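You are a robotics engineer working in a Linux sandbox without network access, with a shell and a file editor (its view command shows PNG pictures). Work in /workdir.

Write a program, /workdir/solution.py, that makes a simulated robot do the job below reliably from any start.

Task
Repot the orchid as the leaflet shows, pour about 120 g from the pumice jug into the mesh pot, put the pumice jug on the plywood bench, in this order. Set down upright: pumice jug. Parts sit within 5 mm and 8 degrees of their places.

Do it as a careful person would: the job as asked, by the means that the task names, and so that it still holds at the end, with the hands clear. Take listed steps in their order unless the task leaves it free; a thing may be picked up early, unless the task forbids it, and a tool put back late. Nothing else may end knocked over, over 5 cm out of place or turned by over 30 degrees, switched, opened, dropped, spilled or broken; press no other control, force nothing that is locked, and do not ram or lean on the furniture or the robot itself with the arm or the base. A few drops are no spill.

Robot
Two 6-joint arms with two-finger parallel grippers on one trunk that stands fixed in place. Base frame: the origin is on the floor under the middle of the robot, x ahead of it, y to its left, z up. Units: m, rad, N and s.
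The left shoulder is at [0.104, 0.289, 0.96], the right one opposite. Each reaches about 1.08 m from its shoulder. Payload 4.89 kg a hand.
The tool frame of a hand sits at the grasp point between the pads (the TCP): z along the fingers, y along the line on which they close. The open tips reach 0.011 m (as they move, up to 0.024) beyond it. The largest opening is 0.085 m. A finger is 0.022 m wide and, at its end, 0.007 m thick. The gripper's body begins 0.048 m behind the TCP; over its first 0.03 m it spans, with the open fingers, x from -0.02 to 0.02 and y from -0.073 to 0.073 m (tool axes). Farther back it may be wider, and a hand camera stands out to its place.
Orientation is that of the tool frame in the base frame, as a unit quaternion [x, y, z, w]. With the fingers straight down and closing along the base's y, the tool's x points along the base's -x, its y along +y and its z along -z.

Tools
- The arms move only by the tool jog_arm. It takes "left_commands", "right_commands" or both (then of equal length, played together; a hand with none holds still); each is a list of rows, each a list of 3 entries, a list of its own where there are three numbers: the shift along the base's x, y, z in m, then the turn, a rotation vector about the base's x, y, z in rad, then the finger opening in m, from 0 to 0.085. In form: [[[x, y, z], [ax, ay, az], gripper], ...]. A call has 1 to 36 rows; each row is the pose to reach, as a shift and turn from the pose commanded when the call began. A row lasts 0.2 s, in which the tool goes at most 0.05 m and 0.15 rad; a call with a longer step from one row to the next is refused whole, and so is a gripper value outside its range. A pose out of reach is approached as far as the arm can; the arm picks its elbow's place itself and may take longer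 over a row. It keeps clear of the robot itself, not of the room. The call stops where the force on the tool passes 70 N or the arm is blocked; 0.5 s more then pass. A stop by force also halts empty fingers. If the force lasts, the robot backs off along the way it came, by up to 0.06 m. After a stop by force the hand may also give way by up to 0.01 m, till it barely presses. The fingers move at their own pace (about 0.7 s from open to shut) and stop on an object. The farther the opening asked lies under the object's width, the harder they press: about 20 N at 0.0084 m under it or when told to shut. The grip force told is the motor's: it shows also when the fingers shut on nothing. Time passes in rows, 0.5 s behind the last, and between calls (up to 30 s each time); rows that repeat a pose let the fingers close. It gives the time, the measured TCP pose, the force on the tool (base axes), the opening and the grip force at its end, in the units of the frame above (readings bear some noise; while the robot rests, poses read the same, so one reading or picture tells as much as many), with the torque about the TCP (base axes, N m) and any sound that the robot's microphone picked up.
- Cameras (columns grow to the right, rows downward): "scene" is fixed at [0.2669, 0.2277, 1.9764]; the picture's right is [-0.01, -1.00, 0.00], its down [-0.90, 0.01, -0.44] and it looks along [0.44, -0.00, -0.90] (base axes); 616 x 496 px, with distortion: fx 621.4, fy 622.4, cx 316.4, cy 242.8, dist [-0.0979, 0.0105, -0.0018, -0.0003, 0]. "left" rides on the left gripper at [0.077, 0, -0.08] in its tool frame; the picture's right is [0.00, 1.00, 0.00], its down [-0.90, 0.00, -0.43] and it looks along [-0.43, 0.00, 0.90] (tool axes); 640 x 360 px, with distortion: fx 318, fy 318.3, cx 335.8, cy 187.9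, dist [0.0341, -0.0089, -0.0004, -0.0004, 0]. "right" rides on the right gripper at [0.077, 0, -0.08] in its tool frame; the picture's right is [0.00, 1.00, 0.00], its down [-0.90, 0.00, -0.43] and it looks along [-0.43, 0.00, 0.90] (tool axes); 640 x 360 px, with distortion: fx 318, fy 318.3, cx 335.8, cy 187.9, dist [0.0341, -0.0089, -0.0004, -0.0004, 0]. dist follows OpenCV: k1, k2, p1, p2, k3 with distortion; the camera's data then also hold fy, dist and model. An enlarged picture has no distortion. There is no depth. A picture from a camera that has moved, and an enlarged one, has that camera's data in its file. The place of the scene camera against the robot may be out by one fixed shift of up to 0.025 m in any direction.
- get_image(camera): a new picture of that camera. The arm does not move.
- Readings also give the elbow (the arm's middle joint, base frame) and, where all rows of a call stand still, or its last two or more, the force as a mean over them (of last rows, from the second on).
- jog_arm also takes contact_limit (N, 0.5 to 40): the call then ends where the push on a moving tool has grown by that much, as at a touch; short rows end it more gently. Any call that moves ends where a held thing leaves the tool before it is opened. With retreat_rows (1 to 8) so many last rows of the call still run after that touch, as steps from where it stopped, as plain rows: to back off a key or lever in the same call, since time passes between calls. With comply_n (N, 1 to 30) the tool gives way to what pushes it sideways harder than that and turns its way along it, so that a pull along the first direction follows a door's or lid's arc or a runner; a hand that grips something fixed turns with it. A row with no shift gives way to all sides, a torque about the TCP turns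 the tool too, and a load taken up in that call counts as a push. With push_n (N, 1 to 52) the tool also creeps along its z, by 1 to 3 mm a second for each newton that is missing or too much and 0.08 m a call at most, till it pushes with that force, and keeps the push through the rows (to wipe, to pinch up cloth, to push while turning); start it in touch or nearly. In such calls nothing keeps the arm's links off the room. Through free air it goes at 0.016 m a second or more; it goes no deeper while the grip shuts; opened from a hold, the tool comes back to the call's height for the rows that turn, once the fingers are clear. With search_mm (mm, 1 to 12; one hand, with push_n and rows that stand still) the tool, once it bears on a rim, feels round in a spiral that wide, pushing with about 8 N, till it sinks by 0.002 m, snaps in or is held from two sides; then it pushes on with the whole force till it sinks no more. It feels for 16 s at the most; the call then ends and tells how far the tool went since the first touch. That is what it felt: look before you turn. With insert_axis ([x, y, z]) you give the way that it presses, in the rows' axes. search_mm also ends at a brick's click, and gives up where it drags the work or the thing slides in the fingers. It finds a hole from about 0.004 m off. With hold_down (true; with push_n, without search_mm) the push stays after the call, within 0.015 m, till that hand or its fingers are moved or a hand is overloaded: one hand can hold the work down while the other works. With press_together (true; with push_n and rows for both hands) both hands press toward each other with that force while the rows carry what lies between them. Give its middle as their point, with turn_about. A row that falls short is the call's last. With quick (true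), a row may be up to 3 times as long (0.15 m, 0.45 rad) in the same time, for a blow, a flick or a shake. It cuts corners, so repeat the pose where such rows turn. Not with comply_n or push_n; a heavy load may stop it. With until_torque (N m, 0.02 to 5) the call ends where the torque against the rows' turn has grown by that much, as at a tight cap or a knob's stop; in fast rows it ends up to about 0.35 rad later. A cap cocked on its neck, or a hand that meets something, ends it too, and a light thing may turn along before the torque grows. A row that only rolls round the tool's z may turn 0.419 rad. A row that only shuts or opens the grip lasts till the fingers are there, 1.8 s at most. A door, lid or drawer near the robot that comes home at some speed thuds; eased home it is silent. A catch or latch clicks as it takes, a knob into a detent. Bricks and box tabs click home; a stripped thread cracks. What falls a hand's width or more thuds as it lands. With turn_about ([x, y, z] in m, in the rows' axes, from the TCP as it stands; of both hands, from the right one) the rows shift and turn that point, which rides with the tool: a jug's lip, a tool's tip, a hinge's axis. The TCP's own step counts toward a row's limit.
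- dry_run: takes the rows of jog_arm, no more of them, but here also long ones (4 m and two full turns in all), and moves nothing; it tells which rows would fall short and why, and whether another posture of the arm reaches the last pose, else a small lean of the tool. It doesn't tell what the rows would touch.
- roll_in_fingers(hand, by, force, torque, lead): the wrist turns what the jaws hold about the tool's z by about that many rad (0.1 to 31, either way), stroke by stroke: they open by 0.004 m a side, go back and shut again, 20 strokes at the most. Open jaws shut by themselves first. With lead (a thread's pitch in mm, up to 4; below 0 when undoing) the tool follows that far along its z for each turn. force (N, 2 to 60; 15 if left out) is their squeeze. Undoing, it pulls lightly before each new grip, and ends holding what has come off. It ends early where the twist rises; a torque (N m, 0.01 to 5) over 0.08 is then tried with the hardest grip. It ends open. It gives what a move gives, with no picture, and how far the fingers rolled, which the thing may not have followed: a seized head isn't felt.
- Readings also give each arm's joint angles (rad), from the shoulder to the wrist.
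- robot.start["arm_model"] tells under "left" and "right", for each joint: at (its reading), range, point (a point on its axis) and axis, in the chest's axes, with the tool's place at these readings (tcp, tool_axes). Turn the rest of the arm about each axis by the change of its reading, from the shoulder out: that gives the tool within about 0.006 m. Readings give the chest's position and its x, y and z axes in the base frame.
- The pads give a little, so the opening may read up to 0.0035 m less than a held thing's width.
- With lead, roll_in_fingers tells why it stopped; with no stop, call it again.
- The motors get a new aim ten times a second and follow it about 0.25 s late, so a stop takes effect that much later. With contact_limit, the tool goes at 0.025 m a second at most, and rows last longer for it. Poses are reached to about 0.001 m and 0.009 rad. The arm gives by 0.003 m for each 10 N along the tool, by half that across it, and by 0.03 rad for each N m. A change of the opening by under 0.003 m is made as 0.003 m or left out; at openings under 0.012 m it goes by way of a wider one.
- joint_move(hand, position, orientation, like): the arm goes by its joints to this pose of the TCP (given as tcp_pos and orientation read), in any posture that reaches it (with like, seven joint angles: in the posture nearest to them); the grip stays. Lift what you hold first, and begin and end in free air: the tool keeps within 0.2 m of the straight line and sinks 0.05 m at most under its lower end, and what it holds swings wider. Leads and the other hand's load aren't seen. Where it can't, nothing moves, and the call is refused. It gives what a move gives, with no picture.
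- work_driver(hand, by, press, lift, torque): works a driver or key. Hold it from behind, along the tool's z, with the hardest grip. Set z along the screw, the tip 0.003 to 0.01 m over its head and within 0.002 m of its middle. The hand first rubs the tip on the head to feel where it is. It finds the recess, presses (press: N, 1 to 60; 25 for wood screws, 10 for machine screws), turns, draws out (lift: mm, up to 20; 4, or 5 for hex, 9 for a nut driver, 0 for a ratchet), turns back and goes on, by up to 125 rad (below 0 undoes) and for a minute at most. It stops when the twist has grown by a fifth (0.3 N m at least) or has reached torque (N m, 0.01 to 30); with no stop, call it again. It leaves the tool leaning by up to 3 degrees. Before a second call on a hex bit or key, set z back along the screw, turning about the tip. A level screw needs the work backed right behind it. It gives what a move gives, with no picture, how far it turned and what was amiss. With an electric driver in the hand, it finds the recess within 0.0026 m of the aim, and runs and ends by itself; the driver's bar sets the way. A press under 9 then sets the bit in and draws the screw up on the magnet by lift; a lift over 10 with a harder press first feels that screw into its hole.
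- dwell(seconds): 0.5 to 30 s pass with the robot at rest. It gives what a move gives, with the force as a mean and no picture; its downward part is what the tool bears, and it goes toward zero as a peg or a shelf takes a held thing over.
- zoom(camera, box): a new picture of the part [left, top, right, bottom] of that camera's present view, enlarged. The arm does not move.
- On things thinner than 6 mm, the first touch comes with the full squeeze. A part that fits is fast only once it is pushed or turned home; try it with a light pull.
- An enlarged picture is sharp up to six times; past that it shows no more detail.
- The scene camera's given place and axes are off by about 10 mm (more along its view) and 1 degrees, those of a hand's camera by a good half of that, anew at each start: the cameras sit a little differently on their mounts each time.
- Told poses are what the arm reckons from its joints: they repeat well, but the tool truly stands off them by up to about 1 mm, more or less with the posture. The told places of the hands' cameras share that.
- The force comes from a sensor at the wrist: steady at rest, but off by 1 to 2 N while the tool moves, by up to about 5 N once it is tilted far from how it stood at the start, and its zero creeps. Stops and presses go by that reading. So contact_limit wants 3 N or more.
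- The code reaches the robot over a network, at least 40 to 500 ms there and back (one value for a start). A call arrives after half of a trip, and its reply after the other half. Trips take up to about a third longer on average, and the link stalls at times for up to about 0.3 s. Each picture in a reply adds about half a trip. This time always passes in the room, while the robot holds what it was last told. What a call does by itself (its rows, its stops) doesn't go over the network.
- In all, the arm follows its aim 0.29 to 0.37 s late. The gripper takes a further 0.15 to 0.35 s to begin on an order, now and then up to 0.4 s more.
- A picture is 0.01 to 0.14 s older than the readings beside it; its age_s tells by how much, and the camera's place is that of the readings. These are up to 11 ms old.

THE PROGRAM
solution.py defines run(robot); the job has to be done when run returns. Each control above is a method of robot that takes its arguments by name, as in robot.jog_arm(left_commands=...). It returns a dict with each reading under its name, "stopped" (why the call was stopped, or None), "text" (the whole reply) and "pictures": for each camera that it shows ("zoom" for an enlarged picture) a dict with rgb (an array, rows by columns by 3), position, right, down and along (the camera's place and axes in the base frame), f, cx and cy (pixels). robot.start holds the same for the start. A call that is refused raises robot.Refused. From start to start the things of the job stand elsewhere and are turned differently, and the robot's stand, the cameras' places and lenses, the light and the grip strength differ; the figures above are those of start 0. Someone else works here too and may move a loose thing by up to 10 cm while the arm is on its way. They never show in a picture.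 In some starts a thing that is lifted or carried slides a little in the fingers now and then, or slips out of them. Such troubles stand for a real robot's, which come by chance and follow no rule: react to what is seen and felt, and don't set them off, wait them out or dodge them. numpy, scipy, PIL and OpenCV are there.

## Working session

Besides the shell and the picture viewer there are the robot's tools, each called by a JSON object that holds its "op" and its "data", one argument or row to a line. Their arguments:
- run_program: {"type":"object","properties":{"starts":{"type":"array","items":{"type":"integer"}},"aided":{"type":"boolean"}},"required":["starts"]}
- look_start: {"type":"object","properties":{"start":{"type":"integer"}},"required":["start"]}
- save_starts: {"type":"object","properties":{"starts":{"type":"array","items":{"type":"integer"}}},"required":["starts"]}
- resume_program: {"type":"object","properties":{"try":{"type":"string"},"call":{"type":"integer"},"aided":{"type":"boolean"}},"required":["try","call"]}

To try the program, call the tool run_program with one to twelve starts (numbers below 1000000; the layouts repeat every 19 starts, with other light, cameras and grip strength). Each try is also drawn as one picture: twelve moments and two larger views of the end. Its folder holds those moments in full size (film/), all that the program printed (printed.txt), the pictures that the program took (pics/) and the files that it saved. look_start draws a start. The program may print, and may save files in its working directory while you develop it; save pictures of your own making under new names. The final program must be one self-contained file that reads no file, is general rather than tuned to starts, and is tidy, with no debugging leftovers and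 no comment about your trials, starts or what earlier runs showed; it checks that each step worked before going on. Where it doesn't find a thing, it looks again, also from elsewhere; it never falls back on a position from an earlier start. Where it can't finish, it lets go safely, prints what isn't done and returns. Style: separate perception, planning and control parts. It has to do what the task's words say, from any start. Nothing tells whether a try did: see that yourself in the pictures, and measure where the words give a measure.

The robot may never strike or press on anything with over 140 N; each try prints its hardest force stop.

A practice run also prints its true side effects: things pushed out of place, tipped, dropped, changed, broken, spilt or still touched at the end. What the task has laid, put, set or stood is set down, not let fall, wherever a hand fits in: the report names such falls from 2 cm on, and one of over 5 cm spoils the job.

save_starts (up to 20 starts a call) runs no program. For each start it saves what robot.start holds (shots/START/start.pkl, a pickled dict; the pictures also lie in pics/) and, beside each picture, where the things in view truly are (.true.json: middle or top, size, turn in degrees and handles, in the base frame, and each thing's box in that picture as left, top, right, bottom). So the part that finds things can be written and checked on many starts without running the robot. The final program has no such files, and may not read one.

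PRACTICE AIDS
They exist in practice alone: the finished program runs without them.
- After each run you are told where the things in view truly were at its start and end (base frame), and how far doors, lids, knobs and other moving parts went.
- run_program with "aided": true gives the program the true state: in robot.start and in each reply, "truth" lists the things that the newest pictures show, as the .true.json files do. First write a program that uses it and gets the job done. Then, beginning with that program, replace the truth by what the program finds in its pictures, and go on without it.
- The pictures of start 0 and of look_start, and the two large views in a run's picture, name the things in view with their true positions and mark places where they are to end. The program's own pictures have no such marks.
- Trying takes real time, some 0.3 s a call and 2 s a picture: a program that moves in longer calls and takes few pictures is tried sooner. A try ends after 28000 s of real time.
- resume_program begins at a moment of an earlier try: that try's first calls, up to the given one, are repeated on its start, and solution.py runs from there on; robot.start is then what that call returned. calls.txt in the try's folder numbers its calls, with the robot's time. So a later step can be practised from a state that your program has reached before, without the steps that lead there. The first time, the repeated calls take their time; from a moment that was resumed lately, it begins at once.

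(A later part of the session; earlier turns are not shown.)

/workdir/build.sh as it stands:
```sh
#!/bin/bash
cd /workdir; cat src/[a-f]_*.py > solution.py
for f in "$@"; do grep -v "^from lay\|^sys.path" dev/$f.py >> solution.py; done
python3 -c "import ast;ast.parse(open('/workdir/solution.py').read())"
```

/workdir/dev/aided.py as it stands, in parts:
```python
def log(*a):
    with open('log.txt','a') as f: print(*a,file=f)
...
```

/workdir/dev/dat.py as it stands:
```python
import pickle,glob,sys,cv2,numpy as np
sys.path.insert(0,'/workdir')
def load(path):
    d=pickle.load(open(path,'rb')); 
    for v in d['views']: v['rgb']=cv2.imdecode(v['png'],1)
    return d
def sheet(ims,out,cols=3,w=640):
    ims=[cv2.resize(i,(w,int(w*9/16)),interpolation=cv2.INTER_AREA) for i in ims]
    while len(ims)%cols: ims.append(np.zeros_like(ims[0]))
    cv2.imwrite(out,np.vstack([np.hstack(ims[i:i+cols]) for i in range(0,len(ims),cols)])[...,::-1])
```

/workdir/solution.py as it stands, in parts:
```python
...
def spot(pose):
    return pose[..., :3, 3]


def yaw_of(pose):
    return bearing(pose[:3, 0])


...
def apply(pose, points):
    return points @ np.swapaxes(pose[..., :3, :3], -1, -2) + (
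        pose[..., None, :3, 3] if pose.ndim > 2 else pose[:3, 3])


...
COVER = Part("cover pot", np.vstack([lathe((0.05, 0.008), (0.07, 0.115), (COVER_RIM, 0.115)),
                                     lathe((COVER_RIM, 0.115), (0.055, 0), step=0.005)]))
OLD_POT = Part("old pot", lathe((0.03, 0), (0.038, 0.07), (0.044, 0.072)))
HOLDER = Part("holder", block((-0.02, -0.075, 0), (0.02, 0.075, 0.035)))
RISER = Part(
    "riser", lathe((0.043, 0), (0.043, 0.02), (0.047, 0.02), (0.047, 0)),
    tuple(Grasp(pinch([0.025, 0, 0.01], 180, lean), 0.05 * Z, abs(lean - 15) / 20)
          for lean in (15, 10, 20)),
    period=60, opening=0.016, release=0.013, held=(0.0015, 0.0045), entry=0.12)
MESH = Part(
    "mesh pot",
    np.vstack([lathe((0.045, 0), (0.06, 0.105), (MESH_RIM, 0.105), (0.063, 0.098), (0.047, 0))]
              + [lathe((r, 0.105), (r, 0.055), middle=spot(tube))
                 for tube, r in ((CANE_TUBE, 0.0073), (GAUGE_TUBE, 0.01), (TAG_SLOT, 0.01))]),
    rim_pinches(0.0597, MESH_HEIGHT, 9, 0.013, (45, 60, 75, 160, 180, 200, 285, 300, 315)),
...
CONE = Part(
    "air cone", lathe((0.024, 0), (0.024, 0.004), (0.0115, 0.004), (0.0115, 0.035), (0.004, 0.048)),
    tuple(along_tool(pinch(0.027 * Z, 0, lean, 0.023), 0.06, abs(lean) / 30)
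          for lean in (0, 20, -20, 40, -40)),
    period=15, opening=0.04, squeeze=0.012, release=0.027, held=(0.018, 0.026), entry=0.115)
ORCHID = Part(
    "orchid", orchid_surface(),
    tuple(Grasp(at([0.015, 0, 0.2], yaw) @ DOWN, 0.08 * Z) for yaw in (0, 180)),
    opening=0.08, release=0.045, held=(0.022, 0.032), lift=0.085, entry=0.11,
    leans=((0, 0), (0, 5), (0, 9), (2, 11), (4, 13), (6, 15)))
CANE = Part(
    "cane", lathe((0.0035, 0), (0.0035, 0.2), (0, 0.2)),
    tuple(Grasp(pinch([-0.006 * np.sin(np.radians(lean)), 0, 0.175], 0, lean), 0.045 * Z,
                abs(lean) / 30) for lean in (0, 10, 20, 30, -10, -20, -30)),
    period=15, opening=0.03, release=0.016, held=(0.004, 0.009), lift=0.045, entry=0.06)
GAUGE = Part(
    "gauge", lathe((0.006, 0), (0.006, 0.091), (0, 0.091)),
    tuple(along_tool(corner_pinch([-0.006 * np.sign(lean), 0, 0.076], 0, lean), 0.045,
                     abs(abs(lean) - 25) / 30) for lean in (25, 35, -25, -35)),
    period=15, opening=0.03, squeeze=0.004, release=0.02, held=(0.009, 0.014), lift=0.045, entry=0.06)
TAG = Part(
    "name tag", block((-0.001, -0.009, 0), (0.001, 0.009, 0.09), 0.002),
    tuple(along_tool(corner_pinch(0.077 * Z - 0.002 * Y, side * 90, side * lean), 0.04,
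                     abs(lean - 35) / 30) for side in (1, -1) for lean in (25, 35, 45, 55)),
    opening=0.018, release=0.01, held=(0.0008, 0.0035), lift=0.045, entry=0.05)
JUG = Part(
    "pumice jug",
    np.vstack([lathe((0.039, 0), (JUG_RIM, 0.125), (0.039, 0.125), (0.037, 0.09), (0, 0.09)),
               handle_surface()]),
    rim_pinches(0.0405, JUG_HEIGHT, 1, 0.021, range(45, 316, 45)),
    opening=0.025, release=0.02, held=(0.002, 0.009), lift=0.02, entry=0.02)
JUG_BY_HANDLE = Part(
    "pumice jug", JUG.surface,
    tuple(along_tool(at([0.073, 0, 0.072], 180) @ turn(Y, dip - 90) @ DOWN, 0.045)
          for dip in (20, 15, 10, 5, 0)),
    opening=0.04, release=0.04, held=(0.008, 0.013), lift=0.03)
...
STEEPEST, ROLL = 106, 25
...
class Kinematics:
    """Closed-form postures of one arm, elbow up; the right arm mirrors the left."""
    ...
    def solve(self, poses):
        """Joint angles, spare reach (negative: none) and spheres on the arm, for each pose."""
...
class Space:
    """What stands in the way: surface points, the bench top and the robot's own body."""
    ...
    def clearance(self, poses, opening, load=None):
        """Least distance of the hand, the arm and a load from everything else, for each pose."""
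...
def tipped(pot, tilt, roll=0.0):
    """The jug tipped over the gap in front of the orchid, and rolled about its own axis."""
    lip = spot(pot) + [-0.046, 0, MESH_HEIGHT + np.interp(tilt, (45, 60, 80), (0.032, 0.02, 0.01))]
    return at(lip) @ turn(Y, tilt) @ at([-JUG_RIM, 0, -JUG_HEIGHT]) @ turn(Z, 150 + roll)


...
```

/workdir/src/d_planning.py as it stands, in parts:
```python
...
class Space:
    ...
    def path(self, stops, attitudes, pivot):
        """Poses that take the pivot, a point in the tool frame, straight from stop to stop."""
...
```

{"op": "run_program", "data": {
  "starts": [101,102,103,104,105,106,108,109,110,111,114],
  "aided": true
}}

```text
start 101: the program crashed; ended at 550 s after 280 calls; force stops 0; side effects: none; picture: runs/032_start101/film.png
truly, at the start (base frame, m): pot riser middle [0.664, 0.198, 0.75], turned 101.0 degrees; mesh pot middle [0.931, -0.049, 0.793], turned -73.0 degrees; air cone middle [0.701, 0.414, 0.764], turned -64.0 degrees; potbound orchid middle [0.902, 0.394, 0.869], turned -125.0 degrees; green cane middle [0.738, 0.349, 0.846], turned -90.0 degrees; water level gauge middle [0.735, 0.301, 0.791], turned -90.0 degrees; yellow name tag middle [0.736, 0.251, 0.791], turned -90.0 degrees; pumice jug middle [0.769, -0.057, 0.803], turned -123.0 degrees; plywood bench top [0.96, -0.179, 0.74], turned -90.0 degrees
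truly, at the end (base frame, m): mesh pot middle [0.878, 0.161, 0.821], turned -92.0 degrees; potbound orchid middle [0.879, 0.165, 0.902], turned -93.0 degrees; green cane middle [0.925, 0.159, 0.932], turned -92.0 degrees; water level gauge middle [0.854, 0.122, 0.877], turned -83.0 degrees; yellow name tag middle [0.856, 0.204, 0.887], turned -154.0 degrees; pumice jug middle [0.769, -0.057, 0.803], turned -123.0 degrees; plywood bench top [0.96, -0.179, 0.74], turned -90.0 degrees; red riser middle [0.75, -0.254, 0.784], turned -90.0 degrees; green riser middle [0.75, -0.306, 0.807], turned -90.0 degrees; glazed cover pot middle [0.88, 0.161, 0.798], turned -90.0 degrees; yellow mist nozzle middle [0.88, -0.244, 0.755], turned -90.0 degrees; red mist nozzle middle [0.94, -0.244, 0.755], turned -90.0 degrees; blue riser middle [0.75, -0.358, 0.799], turned -90.0 degrees; green mist nozzle middle [0.88, -0.299, 0.755], turned -90.0 degrees; blue mist nozzle middle [0.94, -0.299, 0.755], turned -90.0 degrees; yellow riser middle [0.75, -0.41, 0.792], turned -90.0 degrees
Traceback (most recent call last):
  File "solution.py", line 801, in run
    Job(robot).run()
    ~~~~~~~~~~~~~~^^
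  File "solution.py", line 865, in _r
    try: _run(job)
         ~~~~^^^^^
  File "solution.py", line 794, in run
    plan = self.fetch_jug()
  File "solution.py", line 771, in fetch_jug
    if plan_end(space, style, grasps, self.places[JUG], style.lift, style.opening)[0].min() > 1:
       ~~~~~~~~^^^^^^^^^^^^^^^^^^^^^^^^^^^^^^^^^^^^^^^^^^^^^^^^^^^^^^^^^^^^^^^^^^^
  File "solution.py", line 494, in plan_end
    tools = turns[:, None] @ np.array([grasp.tool for grasp in grasps])
            ~~~~~~~~~~~~~~~^~~~~~~~~~~~~~~~~~~~~~~~~~~~~~~~~~~~~~~~~~~~
ValueError: matmul: Input operand 1 has a mismatch in its core dimension 0, with gufunc signature (n?,k),(k,m?)->(n?,m?) (size 0 is different from 4)

start 102: the program ran to its end; ended at 556 s after 292 calls; force stops 0; side effects: none; picture: runs/032_start102/film.png
truly, at the start (base frame, m): pot riser middle [0.528, 0.074, 0.75], turned -95.0 degrees; mesh pot middle [0.685, -0.109, 0.793], turned -75.0 degrees; air cone middle [0.626, 0.027, 0.764], turned -89.0 degrees; potbound orchid middle [0.733, 0.371, 0.869], turned -122.0 degrees; green cane middle [0.538, 0.348, 0.846], turned -90.0 degrees; water level gauge middle [0.535, 0.301, 0.791], turned -90.0 degrees; yellow name tag middle [0.536, 0.251, 0.791], turned -90.0 degrees; pumice jug middle [0.454, -0.132, 0.803], turned -119.0 degrees; plywood bench top [0.76, -0.179, 0.74], turned -90.0 degrees; green riser middle [0.55, -0.306, 0.807], turned -90.0 degrees; red riser middle [0.55, -0.254, 0.784], turned -90.0 degrees; glazed cover pot middle [0.68, 0.161, 0.798], turned -90.0 degrees; blue riser middle [0.55, -0.358, 0.799], turned -90.0 degrees
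truly, at the end (base frame, m): mesh pot middle [0.681, 0.162, 0.821], turned -87.0 degrees; potbound orchid middle [0.681, 0.166, 0.902], turned -87.0 degrees; green cane middle [0.726, 0.162, 0.932], turned -87.0 degrees; water level gauge middle [0.662, 0.121, 0.877], turned -88.0 degrees; yellow name tag middle [0.658, 0.203, 0.887], turned -150.0 degrees; pumice jug middle [0.491, -0.102, 0.803], turned 129.0 degrees; plywood bench top [0.76, -0.179, 0.74], turned -90.0 degrees; red riser middle [0.55, -0.254, 0.784], turned -90.0 degrees; green riser middle [0.55, -0.306, 0.807], turned -90.0 degrees; glazed cover pot middle [0.68, 0.161, 0.798], turned -90.0 degrees; yellow mist nozzle middle [0.68, -0.244, 0.755], turned -90.0 degrees; blue riser middle [0.55, -0.358, 0.799], turned -90.0 degrees; green mist nozzle middle [0.68, -0.299, 0.755], turned -90.0 degrees; red mist nozzle middle [0.74, -0.244, 0.755], turned -90.0 degrees; yellow riser middle [0.55, -0.41, 0.792], turned -90.0 degrees; blue mist nozzle middle [0.74, -0.299, 0.755], turned -90.0 degrees

start 103: the program ran to its end; ended at 595 s after 295 calls; force stops 0; side effects: none; picture: runs/032_start103/film.png
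truly, at the start (base frame, m): pot riser middle [0.501, 0.01, 0.75], turned -35.0 degrees; mesh pot middle [0.708, -0.065, 0.793], turned 175.0 degrees; air cone middle [0.483, 0.226, 0.764], turned -15.0 degrees; potbound orchid middle [0.763, 0.454, 0.869], turned -80.0 degrees; green cane middle [0.538, 0.399, 0.846], turned -90.0 degrees; water level gauge middle [0.535, 0.351, 0.791], turned -90.0 degrees; yellow name tag middle [0.536, 0.301, 0.791], turned -90.0 degrees; pumice jug middle [0.694, 0.069, 0.803], turned -1.0 degrees; plywood bench top [0.76, -0.129, 0.74], turned -90.0 degrees
truly, at the end (base frame, m): mesh pot middle [0.68, 0.212, 0.821], turned -89.0 degrees; potbound orchid middle [0.68, 0.216, 0.902], turned -89.0 degrees; green cane middle [0.727, 0.213, 0.932], turned -89.0 degrees; water level gauge middle [0.66, 0.172, 0.877], turned -89.0 degrees; yellow name tag middle [0.656, 0.254, 0.887], turned -151.0 degrees; pumice jug middle [0.493, -0.039, 0.803], turned 138.0 degrees; plywood bench top [0.76, -0.129, 0.74], turned -90.0 degrees; red riser middle [0.55, -0.204, 0.784], turned -90.0 degrees; green riser middle [0.55, -0.256, 0.807], turned -90.0 degrees; glazed cover pot middle [0.68, 0.211, 0.798], turned -90.0 degrees; yellow mist nozzle middle [0.68, -0.194, 0.755], turned -90.0 degrees; blue riser middle [0.55, -0.308, 0.799], turned -90.0 degrees; green mist nozzle middle [0.68, -0.249, 0.755], turned -90.0 degrees; red mist nozzle middle [0.74, -0.194, 0.755], turned -90.0 degrees; yellow riser middle [0.55, -0.36, 0.792], turned -90.0 degrees; blue mist nozzle middle [0.74, -0.249, 0.755], turned -90.0 degrees

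start 104: the program ran to its end; ended at 657 s after 294 calls; force stops 0; side effects: none; picture: runs/032_start104/film.png
truly, at the start (base frame, m): pot riser middle [0.504, 0.096, 0.75], turned -126.0 degrees; mesh pot middle [0.7, -0.133, 0.793], turned 71.0 degrees; air cone middle [0.461, 0.234, 0.764], turned 88.0 degrees; potbound orchid middle [0.724, 0.372, 0.869], turned -97.0 degrees; green cane middle [0.538, 0.349, 0.846], turned -90.0 degrees; water level gauge middle [0.535, 0.301, 0.791], turned -90.0 degrees; yellow name tag middle [0.536, 0.251, 0.791], turned -90.0 degrees; pumice jug middle [0.511, -0.156, 0.803], turned 167.0 degrees; plywood bench top [0.76, -0.179, 0.74], turned -90.0 degrees; green riser middle [0.55, -0.306, 0.807], turned -90.0 degrees; red riser middle [0.55, -0.254, 0.784], turned -90.0 degrees; blue riser middle [0.55, -0.358, 0.799], turned -90.0 degrees; yellow riser middle [0.55, -0.41, 0.792], turned -90.0 degrees; yellow mist nozzle middle [0.68, -0.244, 0.755], turned -90.0 degrees
truly, at the end (base frame, m): mesh pot middle [0.681, 0.16, 0.821], turned -90.0 degrees; potbound orchid middle [0.681, 0.164, 0.902], turned -90.0 degrees; water level gauge middle [0.66, 0.12, 0.877], turned -90.0 degrees; pumice jug middle [0.492, -0.116, 0.803], turned 127.0 degrees; plywood bench top [0.76, -0.179, 0.74], turned -90.0 degrees; red riser middle [0.55, -0.254, 0.784], turned -90.0 degrees; green riser middle [0.55, -0.306, 0.807], turned -90.0 degrees; glazed cover pot middle [0.68, 0.161, 0.798], turned -90.0 degrees; yellow mist nozzle middle [0.68, -0.244, 0.755], turned -90.0 degrees; blue riser middle [0.55, -0.358, 0.799], turned -90.0 degrees; green mist nozzle middle [0.68, -0.299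, 0.755], turned -90.0 degrees; red mist nozzle middle [0.74, -0.244, 0.755], turned -90.0 degrees; yellow riser middle [0.55, -0.41, 0.792], turned -90.0 degrees; blue mist nozzle middle [0.74, -0.299, 0.755], turned -90.0 degrees; pressure gauge middle [0.55, -0.462, 0.771], turned -90.0 degrees

start 105: the program ran to its end; ended at 570 s after 296 calls; force stops 0; side effects: none; picture: runs/032_start105/film.png
truly, at the start (base frame, m): pot riser middle [0.616, 0.078, 0.75], turned -89.0 degrees; mesh pot middle [0.823, 0.034, 0.793], turned 90.0 degrees; air cone middle [0.548, 0.402, 0.764], turned -74.0 degrees; potbound orchid middle [0.716, 0.42, 0.869], turned -73.0 degrees; green cane middle [0.638, 0.398, 0.846], turned -90.0 degrees; water level gauge middle [0.635, 0.351, 0.791], turned -90.0 degrees; yellow name tag middle [0.636, 0.301, 0.791], turned -90.0 degrees; pumice jug middle [0.627, -0.059, 0.803], turned 73.0 degrees; plywood bench top [0.86, -0.129, 0.74], turned -90.0 degrees
truly, at the end (base frame, m): mesh pot middle [0.781, 0.211, 0.821], turned -89.0 degrees; potbound orchid middle [0.781, 0.216, 0.902], turned -89.0 degrees; green cane middle [0.825, 0.212, 0.932], turned -72.0 degrees; water level gauge middle [0.76, 0.171, 0.877], turned -72.0 degrees; yellow name tag middle [0.757, 0.253, 0.887], turned -151.0 degrees; pumice jug middle [0.614, -0.065, 0.803], turned 137.0 degrees; plywood bench top [0.86, -0.129, 0.74], turned -90.0 degrees; red riser middle [0.65, -0.204, 0.784], turned -90.0 degrees; green riser middle [0.65, -0.256, 0.807], turned -90.0 degrees; yellow mist nozzle middle [0.78, -0.194, 0.755], turned -90.0 degrees; glazed cover pot middle [0.78, 0.211, 0.798], turned -90.0 degrees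; blue riser middle [0.65, -0.308, 0.799], turned -90.0 degrees; green mist nozzle middle [0.78, -0.249, 0.755], turned -90.0 degrees; red mist nozzle middle [0.84, -0.194, 0.755], turned -90.0 degrees; yellow riser middle [0.65, -0.36, 0.792], turned -90.0 degrees; blue mist nozzle middle [0.84, -0.249, 0.755], turned -90.0 degrees

start 106: the program crashed; ended at 560 s after 290 calls; force stops 0; side effects: none; picture: runs/032_start106/film.png
truly, at the start (base frame, m): pot riser middle [0.649, -0.005, 0.75], turned 52.0 degrees; mesh pot middle [0.802, 0.0, 0.793], turned -4.0 degrees; air cone middle [0.617, 0.156, 0.764], turned 55.0 degrees; potbound orchid middle [0.736, 0.392, 0.869], turned -122.0 degrees; green cane middle [0.638, 0.349, 0.846], turned -90.0 degrees; water level gauge middle [0.635, 0.301, 0.791], turned -90.0 degrees; yellow name tag middle [0.636, 0.251, 0.791], turned -90.0 degrees; pumice jug middle [0.618, -0.142, 0.803], turned 177.0 degrees; plywood bench top [0.86, -0.179, 0.74], turned -90.0 degrees
truly, at the end (base frame, m): mesh pot middle [0.781, 0.164, 0.821], turned -86.0 degrees; potbound orchid middle [0.781, 0.169, 0.902], turned -86.0 degrees; yellow name tag middle [0.757, 0.204, 0.887], turned -149.0 degrees; pumice jug middle [0.618, -0.142, 0.803], turned 177.0 degrees; plywood bench top [0.86, -0.179, 0.74], turned -90.0 degrees; red riser middle [0.65, -0.254, 0.784], turned -90.0 degrees; green riser middle [0.65, -0.306, 0.807], turned -90.0 degrees; blue riser middle [0.65, -0.358, 0.799], turned -90.0 degrees; yellow mist nozzle middle [0.78, -0.244, 0.755], turned -90.0 degrees; yellow riser middle [0.65, -0.41, 0.792], turned -90.0 degrees; green mist nozzle middle [0.78, -0.299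, 0.755], turned -90.0 degrees; red mist nozzle middle [0.84, -0.244, 0.755], turned -90.0 degrees; blue mist nozzle middle [0.84, -0.299, 0.755], turned -90.0 degrees; pressure gauge middle [0.65, -0.462, 0.771], turned -90.0 degrees; glazed cover pot middle [0.78, 0.161, 0.798], turned -90.0 degrees
Traceback (most recent call last):
  File "solution.py", line 801, in run
    Job(robot).run()
    ~~~~~~~~~~~~~~^^
  File "solution.py", line 865, in _r
    try: _run(job)
         ~~~~^^^^^
  File "solution.py", line 794, in run
    plan = self.fetch_jug()
  File "solution.py", line 771, in fetch_jug
    if plan_end(space, style, grasps, self.places[JUG], style.lift, style.opening)[0].min() > 1:
       ~~~~~~~~^^^^^^^^^^^^^^^^^^^^^^^^^^^^^^^^^^^^^^^^^^^^^^^^^^^^^^^^^^^^^^^^^^^
  File "solution.py", line 494, in plan_end
    tools = turns[:, None] @ np.array([grasp.tool for grasp in grasps])
            ~~~~~~~~~~~~~~~^~~~~~~~~~~~~~~~~~~~~~~~~~~~~~~~~~~~~~~~~~~~
ValueError: matmul: Input operand 1 has a mismatch in its core dimension 0, with gufunc signature (n?,k),(k,m?)->(n?,m?) (size 0 is different from 4)

start 108: the program crashed; ended at 599 s after 254 calls; force stops 0; side effects: none; picture: runs/032_start108/film.png
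truly, at the start (base frame, m): pot riser middle [0.585, 0.079, 0.75], turned -85.0 degrees; mesh pot middle [0.805, -0.102, 0.793], turned 19.0 degrees; air cone middle [0.659, 0.185, 0.764], turned -51.0 degrees; potbound orchid middle [0.836, 0.354, 0.869], turned -75.0 degrees; green cane middle [0.638, 0.348, 0.846], turned -90.0 degrees; water level gauge middle [0.635, 0.301, 0.791], turned -90.0 degrees; yellow name tag middle [0.636, 0.251, 0.791], turned -90.0 degrees; pumice jug middle [0.617, -0.147, 0.803], turned -13.0 degrees; plywood bench top [0.86, -0.179, 0.74], turned -90.0 degrees; green riser middle [0.65, -0.306, 0.807], turned -90.0 degrees; red riser middle [0.65, -0.254, 0.784], turned -90.0 degrees; blue riser middle [0.65, -0.358, 0.799], turned -90.0 degrees
truly, at the end (base frame, m): mesh pot middle [0.779, 0.162, 0.821], turned -90.0 degrees; potbound orchid middle [0.778, 0.167, 0.902], turned -90.0 degrees; pumice jug middle [0.617, -0.147, 0.803], turned -13.0 degrees; plywood bench top [0.86, -0.179, 0.74], turned -90.0 degrees; red riser middle [0.65, -0.254, 0.784], turned -90.0 degrees; green riser middle [0.65, -0.306, 0.807], turned -90.0 degrees; blue riser middle [0.65, -0.358, 0.799], turned -90.0 degrees; yellow mist nozzle middle [0.78, -0.244, 0.755], turned -90.0 degrees; yellow riser middle [0.65, -0.41, 0.792], turned -90.0 degrees; green mist nozzle middle [0.78, -0.299, 0.755], turned -90.0 degrees; red mist nozzle middle [0.84, -0.244, 0.755], turned -90.0 degrees; blue mist nozzle middle [0.84, -0.299, 0.755], turned -90.0 degrees; pressure gauge middle [0.65, -0.462, 0.771], turned -90.0 degrees; glazed cover pot middle [0.78, 0.162, 0.798], turned -90.0 degrees
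Traceback (most recent call last):
  File "solution.py", line 801, in run
    Job(robot).run()
    ~~~~~~~~~~~~~~^^
  File "solution.py", line 865, in _r
    try: _run(job)
         ~~~~^^^^^
  File "solution.py", line 794, in run
    plan = self.fetch_jug()
  File "solution.py", line 771, in fetch_jug
    if plan_end(space, style, grasps, self.places[JUG], style.lift, style.opening)[0].min() > 1:
       ~~~~~~~~^^^^^^^^^^^^^^^^^^^^^^^^^^^^^^^^^^^^^^^^^^^^^^^^^^^^^^^^^^^^^^^^^^^
  File "solution.py", line 494, in plan_end
    tools = turns[:, None] @ np.array([grasp.tool for grasp in grasps])
            ~~~~~~~~~~~~~~~^~~~~~~~~~~~~~~~~~~~~~~~~~~~~~~~~~~~~~~~~~~~
ValueError: matmul: Input operand 1 has a mismatch in its core dimension 0, with gufunc signature (n?,k),(k,m?)->(n?,m?) (size 0 is different from 4)

start 109: the program ran to its end; ended at 628 s after 296 calls; force stops 0; side effects: none; picture: runs/032_start109/film.png
truly, at the start (base frame, m): pot riser middle [0.668, 0.067, 0.75], turned -65.0 degrees; mesh pot middle [0.88, 0.016, 0.793], turned -90.0 degrees; air cone middle [0.666, 0.181, 0.764], turned 46.0 degrees; potbound orchid middle [0.846, 0.405, 0.869], turned -87.0 degrees; green cane middle [0.688, 0.398, 0.846], turned -90.0 degrees; water level gauge middle [0.685, 0.351, 0.791], turned -90.0 degrees; yellow name tag middle [0.686, 0.301, 0.791], turned -90.0 degrees; pumice jug middle [0.688, -0.08, 0.803], turned 88.0 degrees; plywood bench top [0.91, -0.129, 0.74], turned -90.0 degrees; green riser middle [0.7, -0.256, 0.807], turned -90.0 degrees; red riser middle [0.7, -0.204, 0.784], turned -90.0 degrees; blue riser middle [0.7, -0.308, 0.799], turned -90.0 degrees; yellow riser middle [0.7, -0.36, 0.792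], turned -90.0 degrees; pressure gauge middle [0.7, -0.412, 0.771], turned -90.0 degrees
truly, at the end (base frame, m): mesh pot middle [0.831, 0.213, 0.821], turned -88.0 degrees; potbound orchid middle [0.831, 0.217, 0.902], turned -88.0 degrees; green cane middle [0.878, 0.215, 0.932], turned -88.0 degrees; water level gauge middle [0.811, 0.172, 0.877], turned -88.0 degrees; yellow name tag middle [0.808, 0.255, 0.887], turned -150.0 degrees; pumice jug middle [0.661, -0.065, 0.803], turned 161.0 degrees; plywood bench top [0.91, -0.129, 0.74], turned -90.0 degrees; red riser middle [0.7, -0.204, 0.784], turned -90.0 degrees; green riser middle [0.7, -0.256, 0.807], turned -90.0 degrees; blue riser middle [0.7, -0.308, 0.799], turned -90.0 degrees; yellow mist nozzle middle [0.83, -0.194, 0.755], turned -90.0 degrees; green mist nozzle middle [0.83, -0.249, 0.755], turned -90.0 degrees; yellow riser middle [0.7, -0.36, 0.792], turned -90.0 degrees; glazed cover pot middle [0.83, 0.211, 0.798], turned -90.0 degrees; red mist nozzle middle [0.89, -0.194, 0.755], turned -90.0 degrees; blue mist nozzle middle [0.89, -0.249, 0.755], turned -90.0 degrees

start 110: the program ran to its end; ended at 576 s after 296 calls; force stops 0; side effects: none; picture: runs/032_start110/film.png
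truly, at the start (base frame, m): pot riser middle [0.677, 0.228, 0.75], turned -95.0 degrees; mesh pot middle [0.846, 0.064, 0.793], turned 105.0 degrees; air cone middle [0.741, 0.429, 0.764], turned 47.0 degrees; potbound orchid middle [0.834, 0.5, 0.869], turned -99.0 degrees; green cane middle [0.688, 0.448, 0.846], turned -90.0 degrees; water level gauge middle [0.685, 0.401, 0.791], turned -90.0 degrees; yellow name tag middle [0.686, 0.351, 0.791], turned -90.0 degrees; pumice jug middle [0.676, -0.045, 0.803], turned -150.0 degrees; plywood bench top [0.91, -0.079, 0.74], turned -90.0 degrees
truly, at the end (base frame, m): mesh pot middle [0.827, 0.261, 0.821], turned -88.0 degrees; potbound orchid middle [0.827, 0.266, 0.902], turned -88.0 degrees; green cane middle [0.871, 0.262, 0.932], turned -88.0 degrees; water level gauge middle [0.807, 0.22, 0.877], turned -88.0 degrees; yellow name tag middle [0.803, 0.303, 0.887], turned -150.0 degrees; pumice jug middle [0.661, -0.031, 0.803], turned 163.0 degrees; plywood bench top [0.91, -0.079, 0.74], turned -90.0 degrees; red riser middle [0.7, -0.154, 0.784], turned -90.0 degrees; green riser middle [0.7, -0.206, 0.807], turned -90.0 degrees; blue riser middle [0.7, -0.258, 0.799], turned -90.0 degrees; yellow mist nozzle middle [0.83, -0.144, 0.755], turned -90.0 degrees; green mist nozzle middle [0.83, -0.199, 0.755], turned -90.0 degrees; yellow riser middle [0.7, -0.31, 0.792], turned -90.0 degrees; red mist nozzle middle [0.89, -0.144, 0.755], turned -90.0 degrees; glazed cover pot middle [0.83, 0.261, 0.798], turned -90.0 degrees; blue mist nozzle middle [0.89, -0.199, 0.755], turned -90.0 degrees

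start 111: the program ran to its end; ended at 564 s after 300 calls; force stops 0; side effects: none; picture: runs/032_start111/film.png
truly, at the start (base frame, m): pot riser middle [0.596, 0.01, 0.75], turned -8.0 degrees; mesh pot middle [0.764, -0.059, 0.793], turned 92.0 degrees; air cone middle [0.559, 0.143, 0.764], turned 42.0 degrees; potbound orchid middle [0.73, 0.391, 0.869], turned -119.0 degrees; green cane middle [0.588, 0.349, 0.846], turned -90.0 degrees; water level gauge middle [0.585, 0.301, 0.791], turned -90.0 degrees; yellow name tag middle [0.586, 0.251, 0.791], turned -90.0 degrees; pumice jug middle [0.57, -0.152, 0.803], turned -130.0 degrees; plywood bench top [0.81, -0.179, 0.74], turned -90.0 degrees; green riser middle [0.6, -0.306, 0.807], turned -90.0 degrees; red riser middle [0.6, -0.254, 0.784], turned -90.0 degrees; outgrown clear pot middle [0.728, 0.388, 0.776], turned -119.0 degrees
truly, at the end (base frame, m): pot riser middle [0.73, 0.161, 0.758], turned -30.0 degrees; mesh pot middle [0.732, 0.159, 0.821], turned -91.0 degrees; potbound orchid middle [0.733, 0.162, 0.902], turned -91.0 degrees; green cane middle [0.779, 0.158, 0.932], turned -101.0 degrees; water level gauge middle [0.71, 0.12, 0.877], turned -91.0 degrees; yellow name tag middle [0.71, 0.203, 0.887], turned -153.0 degrees; pumice jug middle [0.542, -0.094, 0.803], turned 131.0 degrees; plywood bench top [0.81, -0.179, 0.74], turned -90.0 degrees; red riser middle [0.6, -0.254, 0.784], turned -90.0 degrees; green riser middle [0.6, -0.306, 0.807], turned -90.0 degrees; glazed cover pot middle [0.73, 0.161, 0.798], turned -90.0 degrees; yellow mist nozzle middle [0.73, -0.244, 0.755], turned -90.0 degrees; blue riser middle [0.6, -0.358, 0.799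], turned -90.0 degrees; green mist nozzle middle [0.73, -0.299, 0.755], turned -90.0 degrees; red mist nozzle middle [0.79, -0.244, 0.755], turned -90.0 degrees; yellow riser middle [0.6, -0.41, 0.792], turned -90.0 degrees

start 114: the program ran to its end; ended at 588 s after 317 calls; force stops 0; side effects: none; picture: runs/032_start114/film.png
truly, at the start (base frame, m): pot riser middle [0.803, 0.106, 0.75], turned -85.0 degrees; mesh pot middle [1.034, -0.022, 0.793], turned -64.0 degrees; air cone middle [0.72, 0.225, 0.764], turned -78.0 degrees; potbound orchid middle [0.818, 0.441, 0.869], turned -89.0 degrees; green cane middle [0.738, 0.449, 0.846], turned -90.0 degrees; water level gauge middle [0.735, 0.401, 0.791], turned -90.0 degrees; yellow name tag middle [0.736, 0.351, 0.791], turned -90.0 degrees; pumice jug middle [0.76, -0.043, 0.803], turned 111.0 degrees; plywood bench top [0.96, -0.079, 0.74], turned -90.0 degrees
truly, at the end (base frame, m): mesh pot middle [0.882, 0.259, 0.821], turned -94.0 degrees; potbound orchid middle [0.884, 0.261, 0.902], turned -95.0 degrees; green cane middle [0.929, 0.255, 0.932], turned -94.0 degrees; water level gauge middle [0.857, 0.221, 0.877], turned -94.0 degrees; yellow name tag middle [0.863, 0.304, 0.887], turned -156.0 degrees; pumice jug middle [0.711, -0.028, 0.803], turned 163.0 degrees; plywood bench top [0.96, -0.079, 0.74], turned -90.0 degrees; red riser middle [0.75, -0.154, 0.784], turned -90.0 degrees; green riser middle [0.75, -0.206, 0.807], turned -90.0 degrees; blue riser middle [0.75, -0.258, 0.799], turned -90.0 degrees; yellow mist nozzle middle [0.88, -0.144, 0.755], turned -90.0 degrees; green mist nozzle middle [0.88, -0.199, 0.755], turned -90.0 degrees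; yellow riser middle [0.75, -0.31, 0.792], turned -90.0 degrees; red mist nozzle middle [0.94, -0.144, 0.755], turned -90.0 degrees; glazed cover pot middle [0.88, 0.261, 0.798], turned -90.0 degrees; blue mist nozzle middle [0.94, -0.199, 0.755], turned -90.0 degrees
```

```bash
cd /workdir; cat > dev/logs.py <<'E'
import sys,glob,re
for f in sorted(glob.glob(f'/workdir/runs/{sys.argv[1]}*/log.txt')):
    print('==',f.split('/')[-2])
    for l in open(f):
        m=re.search(r'err \[([^\]]*)\](?: yaw (-?\d+))? tilt (\d+)',l)
        if m:
            e=max(abs(float(x)) for x in m.group(1).split()); 
            if e<3.5 and abs(int(m.group(2) or 0))<5 and int(m.group(3))<4: continue
        print(l.rstrip()[:170])
E
python3 dev/logs.py 032
```

```text
== 032_start101
   (differs air cone [-52. -83.   0.] yaw -4 tilt 0 t 200 at near air cone )
MOVED air cone [-0.052 -0.083  0.   ]
   (differs orchid [-12.283 -10.406   6.   ] yaw 11 tilt 2 t 280 at lost orchid )
RETRY lost orchid 0.0064 stopped in row 10 (left hand): the held thing left the tool; the commanded pose is now the measured one [-0.    -0.     0.057]
   orchid carried w 0.0268 err [-11.4   3.9  -5.1] yaw -1 tilt 5 t 326
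   gauge carried w 0.012 err [ 0.2 -0.1 -0.1] yaw -6 tilt 1 t 464
   gauge seated [-0.596 -0.121 -0.203] w 0.012 err [ 0.4 -0.2  0.2] yaw -6 tilt 1 t 471
gauge PLACED err [-0.5 -0.  -0. ] yaw -6 tilt 0 t 475
== 032_start102
== 032_start103
   riser carried w 0.0029 err [-1.1 -0.2 -4.2] yaw 0 tilt 3 t 98
   riser seated [ 0.341 -0.016  3.565] w 0.0029 err [-1.4  0.1 -3.7] yaw 0 tilt 2 t 107
   pumice jug carried w 0.0051 err [ 0.6 -1.  -5.9] yaw 5 tilt 1 t 542
   pumice jug seated [0.343 0.338 3.9  ] w 0.0051 err [ 0.4 -1.1 -5. ] yaw 5 tilt 1 t 547
pumice jug PLACED err [ 2.1 -1.   0. ] yaw 5 tilt 0 t 552
== 032_start104
== 032_start105
== 032_start106
   riser seated [ 0.341 -0.016  3.165] w 0.003 err [ 0.5  0.1 -4.3] yaw 0 tilt 2 t 100
   (differs orchid [ 13.536 -17.466  -9.   ] yaw 49 tilt 18 t 243 at lost orchid )
RETRY lost orchid 0.0022 stopped in row 10 (left hand): the held thing left the tool; the commanded pose is now the measured one [-0.     0.     0.059]
   (differs orchid [ 35.143 -10.954   9.   ] yaw 2 tilt 0 t 268 at look orchid )
RETRY lost name tag 0.0 stopped in row 8 (left hand): the held thing left the tool; the commanded pose is now the measured one [-0.001  0.     0.044]
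== 032_start108
== 032_start109
== 032_start110
== 032_start111
   (differs mesh pot [-69.  13.   0.] yaw 0 tilt 0 t 121 at near mesh pot )
MOVED mesh pot [-0.069  0.013  0.   ]
== 032_start114
   mesh pot lifted w 0.0057 err [-2.   5.8  0.1] yaw 7 tilt 4 t 140
   mesh pot carried w 0.0057 err [-2.6  6.5 -0.2] yaw 7 tilt 4 t 146
   mesh pot seated [-0.357 -0.222 -0.809] w 0.0057 err [-2.3  5.5 -1.4] yaw 7 tilt 4 t 154
mesh pot PLACED err [-2.  5.  0.] yaw 5 tilt 0 t 158
   orchid carried w 0.0268 err [-11.4   1.8  -3.6] yaw 0 tilt 5 t 282
```

```bash
cd /workdir; grep -n "orchid\|tag" runs/032_start106/log.txt | cut -c1-140; grep -n "orchid" runs/032_start101/log.txt runs/032_start114/log.txt| cut -c1-160;  cat runs/032_start108/log.txt | cut -c1-100 | tail -14; python3 - <<'E'
import sys; sys.path.insert(0,'/workdir/dev')
from dat import *
ims=[]
for s in (101,106):
  F=sorted(glob.glob(f'runs/032_start{s}/d*.pkl'))
  for i,f in enumerate(F):
    if 'lost' in f:
      for g in F[i:i+3]:
        d=load(g); print(g.split('/')[-1],[(n,t['centre'],t['yaw'],t['tilt']) for n,t in d['truth'].items() if d['name'][-3:] in n or 'outgrown' in n])
        ims+=[v['rgb'] for v in d['views']]
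sheet(ims,'pics/t.png',4,480)
E
```

```text
13:   (differs orchid [ 13.536 -17.466  -9.   ] yaw 49 tilt 18 t 243 at lost orchid )
14:RETRY lost orchid 0.0022 stopped in row 10 (left hand): the held thing left the tool; the commanded pose is now the measured one [-0.    
15:   (differs orchid [ 35.143 -10.954   9.   ] yaw 2 tilt 0 t 268 at look orchid )
16:   orchid lifted w 0.0266 err [-0.4 -0.4 -0.7] yaw 0 tilt 0 t 283
17:   orchid carried w 0.0266 err [ 0.1  0.4 -0. ] yaw 0 tilt 0 t 286
18:   orchid seated [ 0.115 -0.121  1.2  ] w 0.0266 err [-0.1 -0.4 -0.2] yaw 0 tilt 0 t 295
19:orchid PLACED err [ 0.2 -0.3  1. ] yaw 0 tilt 0 t 300
28:RETRY lost name tag 0.0 stopped in row 8 (left hand): the held thing left the tool; the commanded pose is now the measured one [-0.001  0
29:   name tag lifted w 0.0019 err [-0.3  0.3  0.2] yaw 0 tilt 0 t 525
30:   name tag carried w 0.0019 err [0.5 0.7 0.5] yaw 0 tilt 0 t 531
31:   name tag seated [ 0.031 -0.043 -0.05 ] w 0.0019 err [-0.3  0.8  0. ] yaw 0 tilt 0 t 537
32:name tag PLACED err [ 0.7 -1.1  0. ] yaw 0 tilt 2 t 541
runs/032_start101/log.txt:15:   (differs orchid [-12.283 -10.406   6.   ] yaw 11 tilt 2 t 280 at lost orchid )
runs/032_start101/log.txt:16:RETRY lost orchid 0.0064 stopped in row 10 (left hand): the held thing left the tool; the commanded pose is now the measured one [-
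runs/032_start101/log.txt:17:   orchid lifted w 0.0268 err [-0.   0.1 -0. ] yaw 0 tilt 0 t 322
runs/032_start101/log.txt:18:   orchid carried w 0.0268 err [-11.4   3.9  -5.1] yaw -1 tilt 5 t 326
runs/032_start101/log.txt:19:   orchid seated [-0.077 -0.609  1.2  ] w 0.0268 err [-1.6  0.1 -0.2] yaw -1 tilt 1 t 334
runs/032_start101/log.txt:20:orchid PLACED err [ 1.8 -0.3  1. ] yaw -1 tilt 0 t 339
runs/032_start114/log.txt:17:   orchid lifted w 0.0268 err [-0.5 -0.7 -1. ] yaw 0 tilt 1 t 278
runs/032_start114/log.txt:18:   orchid carried w 0.0268 err [-11.4   1.8  -3.6] yaw 0 tilt 5 t 282
runs/032_start114/log.txt:19:   orchid seated [-0.354 -0.337  1.2  ] w 0.0268 err [-1.3 -0.8 -0.3] yaw 0 tilt 1 t 290
runs/032_start114/log.txt:20:orchid PLACED err [ 0.7 -1.3  1. ] yaw 0 tilt 0 t 296
   orchid seated [-0.1  0.6  0.9] w 0.0269 err [ 0.  -0.2  0.1] yaw 0 tilt 0 t 324
orchid PLACED err [-1.   0.7  1. ] yaw 0 tilt 0 t 330
   cane lifted w 0.0067 err [ 0.2 -0.2  0.3] tilt 3 t 389
   cane carried w 0.0067 err [-0.8  0.3 -0.1] tilt 0 t 396
   cane seated [-0.2 -0.5 -0.2] w 0.0067 err [0.2 0.5 0.2] tilt 0 t 405
cane PLACED err [-3.  1.  0.] tilt 2 t 410
   gauge lifted w 0.012 err [-0.1  0.1  0.3] yaw 0 tilt 0 t 482
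   gauge carried w 0.012 err [0.2 0.7 0.2] yaw 0 tilt 0 t 488
   gauge seated [ 0.238  0.433 -0.303] w 0.012 err [-0.   0.5  0.3] yaw 0 tilt 0 t 497
gauge PLACED err [ 0.1  0.7 -0. ] yaw 0 tilt 0 t 502
   name tag lifted w 0.002 err [ 0.4  0.4 -0.6] yaw 0 tilt 0 t 554
   name tag carried w 0.002 err [-0.2  0.5 -0.5] yaw 0 tilt 0 t 562
   name tag seated [ 0.079 -0.328  0.55 ] w 0.002 err [-0.4  0.3 -0.6] yaw 0 tilt 0 t 569
name tag PLACED err [-0.5  0.6  0. ] yaw 0 tilt 0 t 574
d026_lost_orchid.pkl [('potbound orchid', [0.889, 0.384, 0.876], -114.0, 2), ('outgrown clear pot', [0.888, 0.378, 0.776], -124.0, 0)]
d027_look_orchid.pkl [('potbound orchid', [0.893, 0.381, 0.869], -116.0, 0), ('outgrown clear pot', [0.888, 0.378, 0.776], -124.0, 0)]
d028_near_orchid.pkl [('potbound orchid', [0.893, 0.381, 0.869], -116.0, 0), ('outgrown clear pot', [0.888, 0.378, 0.776], -124.0, 0)]
d024_lost_orchid.pkl [('potbound orchid', [0.746, 0.375, 0.876], -73.0, 18), ('outgrown clear pot', [0.778, 0.363, 0.78], -89.0, 7)]
d025_look_orchid.pkl [('potbound orchid', [0.781, 0.364, 0.869], -71.0, 0), ('outgrown clear pot', [0.78, 0.361, 0.776], -88.0, 0)]
d026_near_orchid.pkl [('potbound orchid', [0.781, 0.364, 0.869], -71.0, 0), ('outgrown clear pot', [0.78, 0.361, 0.776], -88.0, 0)]
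d046_lost_nametag.pkl [('yellow name tag', [0.636, 0.251, 0.791], -90.0, 2), ('outgrown clear pot', [0.78, 0.361, 0.776], -88.0, 0)]
d047_look_nametag.pkl [('yellow name tag', [0.636, 0.251, 0.791], -90.0, 2), ('outgrown clear pot', [0.78, 0.361, 0.776], -88.0, 0)]
d048_near_nametag.pkl [('yellow name tag', [0.636, 0.251, 0.791], -90.0, 2), ('outgrown clear pot', [0.78, 0.361, 0.776], -88.0, 0)]
```

View /workdir/pics/t.png

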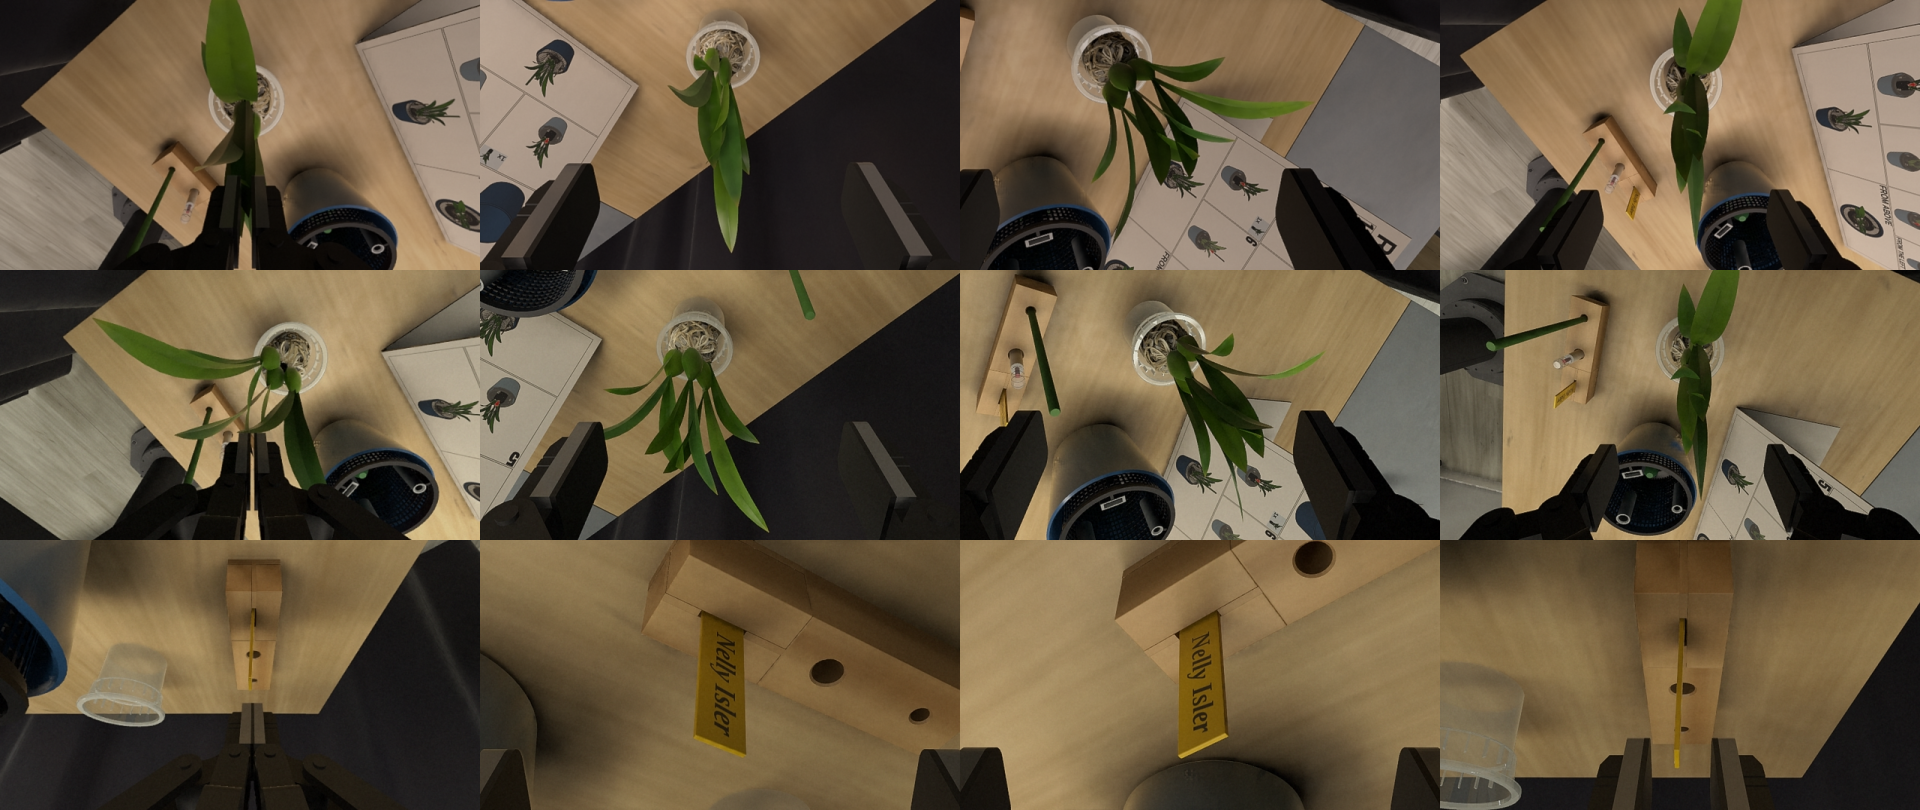

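```bash
cd /workdir; ./build.sh world0; cat > dev/t_pg.py <<'E'
import sys; sys.path[:0]=['/workdir','/workdir/dev']
from dat import *
from solution import *
import pickle
PARTS={p.name:p for p in (COVER,OLD_POT,HOLDER,RISER,MESH,CONE,ORCHID,CANE,GAUGE,TAG,JUG)}
start=pickle.load(open('shots/0/start.pkl','rb')) if glob.glob('shots/0/start.pkl') else pickle.load(open(glob.glob('shots/*/start.pkl')[0],'rb'))
K=Kinematics(start,'left')
for s in (101,106,108,102,105,114):
    d=load(sorted(glob.glob(f'runs/032_start{s}/d*look_pumice*'))[0]); W={PARTS[n]:P for n,P in d['places'].items()}
    C=spot(W[COVER]); bench=np.array([C[0]-0.265,C[1]+0.374,0.74])
    jugs=np.array([tipped(W[MESH], tilt, roll) for tilt, roll in ((45, 0), (60, 0), (80, 0), (80, ROLL), (80, -ROLL), (STEEPEST, -ROLL), (STEEPEST, ROLL))])
    print(s,spot(W[MESH])-C,yaw_of(W[MESH]))
    for g in JUG_BY_HANDLE.grasps[::2]:
        print('  spare',K.solve(jugs@g.tool)[1].min().round(3),{p.name:(Space(K,bench,[apply(P,p.surface)]).clearance(jugs@g.tool,0.012)*1000).round().min() for p,P in W.items() if p in (ORCHID,CANE,TAG,GAUGE,OLD_POT,MESH)})
E
python3 dev/t_pg.py
```

```text
101 [-0.003  0.     0.028] -2.0
  spare -0.072 {'mesh pot': np.float64(-0.0), 'orchid': np.float64(-0.0), 'cane': np.float64(-0.0), 'gauge': np.float64(-0.0), 'name tag': np.float64(-0.0), 'old pot': np.float64(-0.0)}
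  spare -0.033 {'mesh pot': np.float64(-5.0), 'orchid': np.float64(-5.0), 'cane': np.float64(-5.0), 'gauge': np.float64(-5.0), 'name tag': np.float64(-5.0), 'old pot': np.float64(-5.0)}
  spare 0.009 {'mesh pot': np.float64(-5.0), 'orchid': np.float64(-5.0), 'cane': np.float64(-5.0), 'gauge': np.float64(-5.0), 'name tag': np.float64(-5.0), 'old pot': np.float64(-5.0)}
106 [0.001 0.003 0.028] 3.0000000000000004
  spare 0.016 {'mesh pot': np.float64(-2.0), 'orchid': np.float64(-2.0), 'cane': np.float64(-2.0), 'gauge': np.float64(-2.0), 'name tag': np.float64(-2.0), 'old pot': np.float64(-2.0)}
  spare 0.053 {'mesh pot': np.float64(-6.0), 'orchid': np.float64(-6.0), 'cane': np.float64(-6.0), 'gauge': np.float64(-6.0), 'name tag': np.float64(-6.0), 'old pot': np.float64(-6.0)}
  spare 0.038 {'mesh pot': np.float64(-5.0), 'orchid': np.float64(-5.0), 'cane': np.float64(-5.0), 'gauge': np.float64(-5.0), 'name tag': np.float64(-5.0), 'old pot': np.float64(-5.0)}
108 [-0.001  0.001  0.028] 0.0
  spare 0.017 {'mesh pot': np.float64(0.0), 'orchid': np.float64(0.0), 'cane': np.float64(0.0), 'gauge': np.float64(0.0), 'name tag': np.float64(0.0), 'old pot': np.float64(0.0)}
  spare 0.053 {'mesh pot': np.float64(-4.0), 'orchid': np.float64(-4.0), 'cane': np.float64(-4.0), 'gauge': np.float64(-4.0), 'name tag': np.float64(-4.0), 'old pot': np.float64(-4.0)}
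  spare 0.038 {'mesh pot': np.float64(-3.0), 'orchid': np.float64(-3.0), 'cane': np.float64(-3.0), 'gauge': np.float64(-3.0), 'name tag': np.float64(-3.0), 'old pot': np.float64(-3.0)}
102 [0.001 0.001 0.028] 2.0
  spare 0.075 {'mesh pot': np.float64(2.0), 'orchid': np.float64(2.0), 'cane': np.float64(2.0), 'gauge': np.float64(2.0), 'name tag': np.float64(2.0), 'old pot': np.float64(2.0)}
  spare 0.056 {'mesh pot': np.float64(-2.0), 'orchid': np.float64(-2.0), 'cane': np.float64(-2.0), 'gauge': np.float64(-2.0), 'name tag': np.float64(-2.0), 'old pot': np.float64(-2.0)}
  spare 0.04 {'mesh pot': np.float64(1.0), 'orchid': np.float64(1.0), 'cane': np.float64(1.0), 'gauge': np.float64(1.0), 'name tag': np.float64(1.0), 'old pot': np.float64(1.0)}
105 [0.001 0.    0.028] 1.0
  spare 0.027 {'mesh pot': np.float64(6.0), 'orchid': np.float64(6.0), 'cane': np.float64(6.0), 'gauge': np.float64(6.0), 'name tag': np.float64(6.0), 'old pot': np.float64(6.0)}
  spare 0.06 {'mesh pot': np.float64(3.0), 'orchid': np.float64(3.0), 'cane': np.float64(3.0), 'gauge': np.float64(3.0), 'name tag': np.float64(3.0), 'old pot': np.float64(3.0)}
  spare 0.041 {'mesh pot': np.float64(5.0), 'orchid': np.float64(5.0), 'cane': np.float64(5.0), 'gauge': np.float64(5.0), 'name tag': np.float64(5.0), 'old pot': np.float64(5.0)}
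114 [ 0.002 -0.002  0.028] -4.0
  spare -0.059 {'mesh pot': np.float64(10.0), 'orchid': np.float64(10.0), 'cane': np.float64(10.0), 'gauge': np.float64(10.0), 'name tag': np.float64(10.0), 'old pot': np.float64(10.0)}
  spare -0.019 {'mesh pot': np.float64(7.0), 'orchid': np.float64(7.0), 'cane': np.float64(7.0), 'gauge': np.float64(7.0), 'name tag': np.float64(7.0), 'old pot': np.float64(7.0)}
  spare 0.024 {'mesh pot': np.float64(10.0), 'orchid': np.float64(10.0), 'cane': np.float64(10.0), 'gauge': np.float64(10.0), 'name tag': np.float64(10.0), 'old pot': np.float64(10.0)}
```

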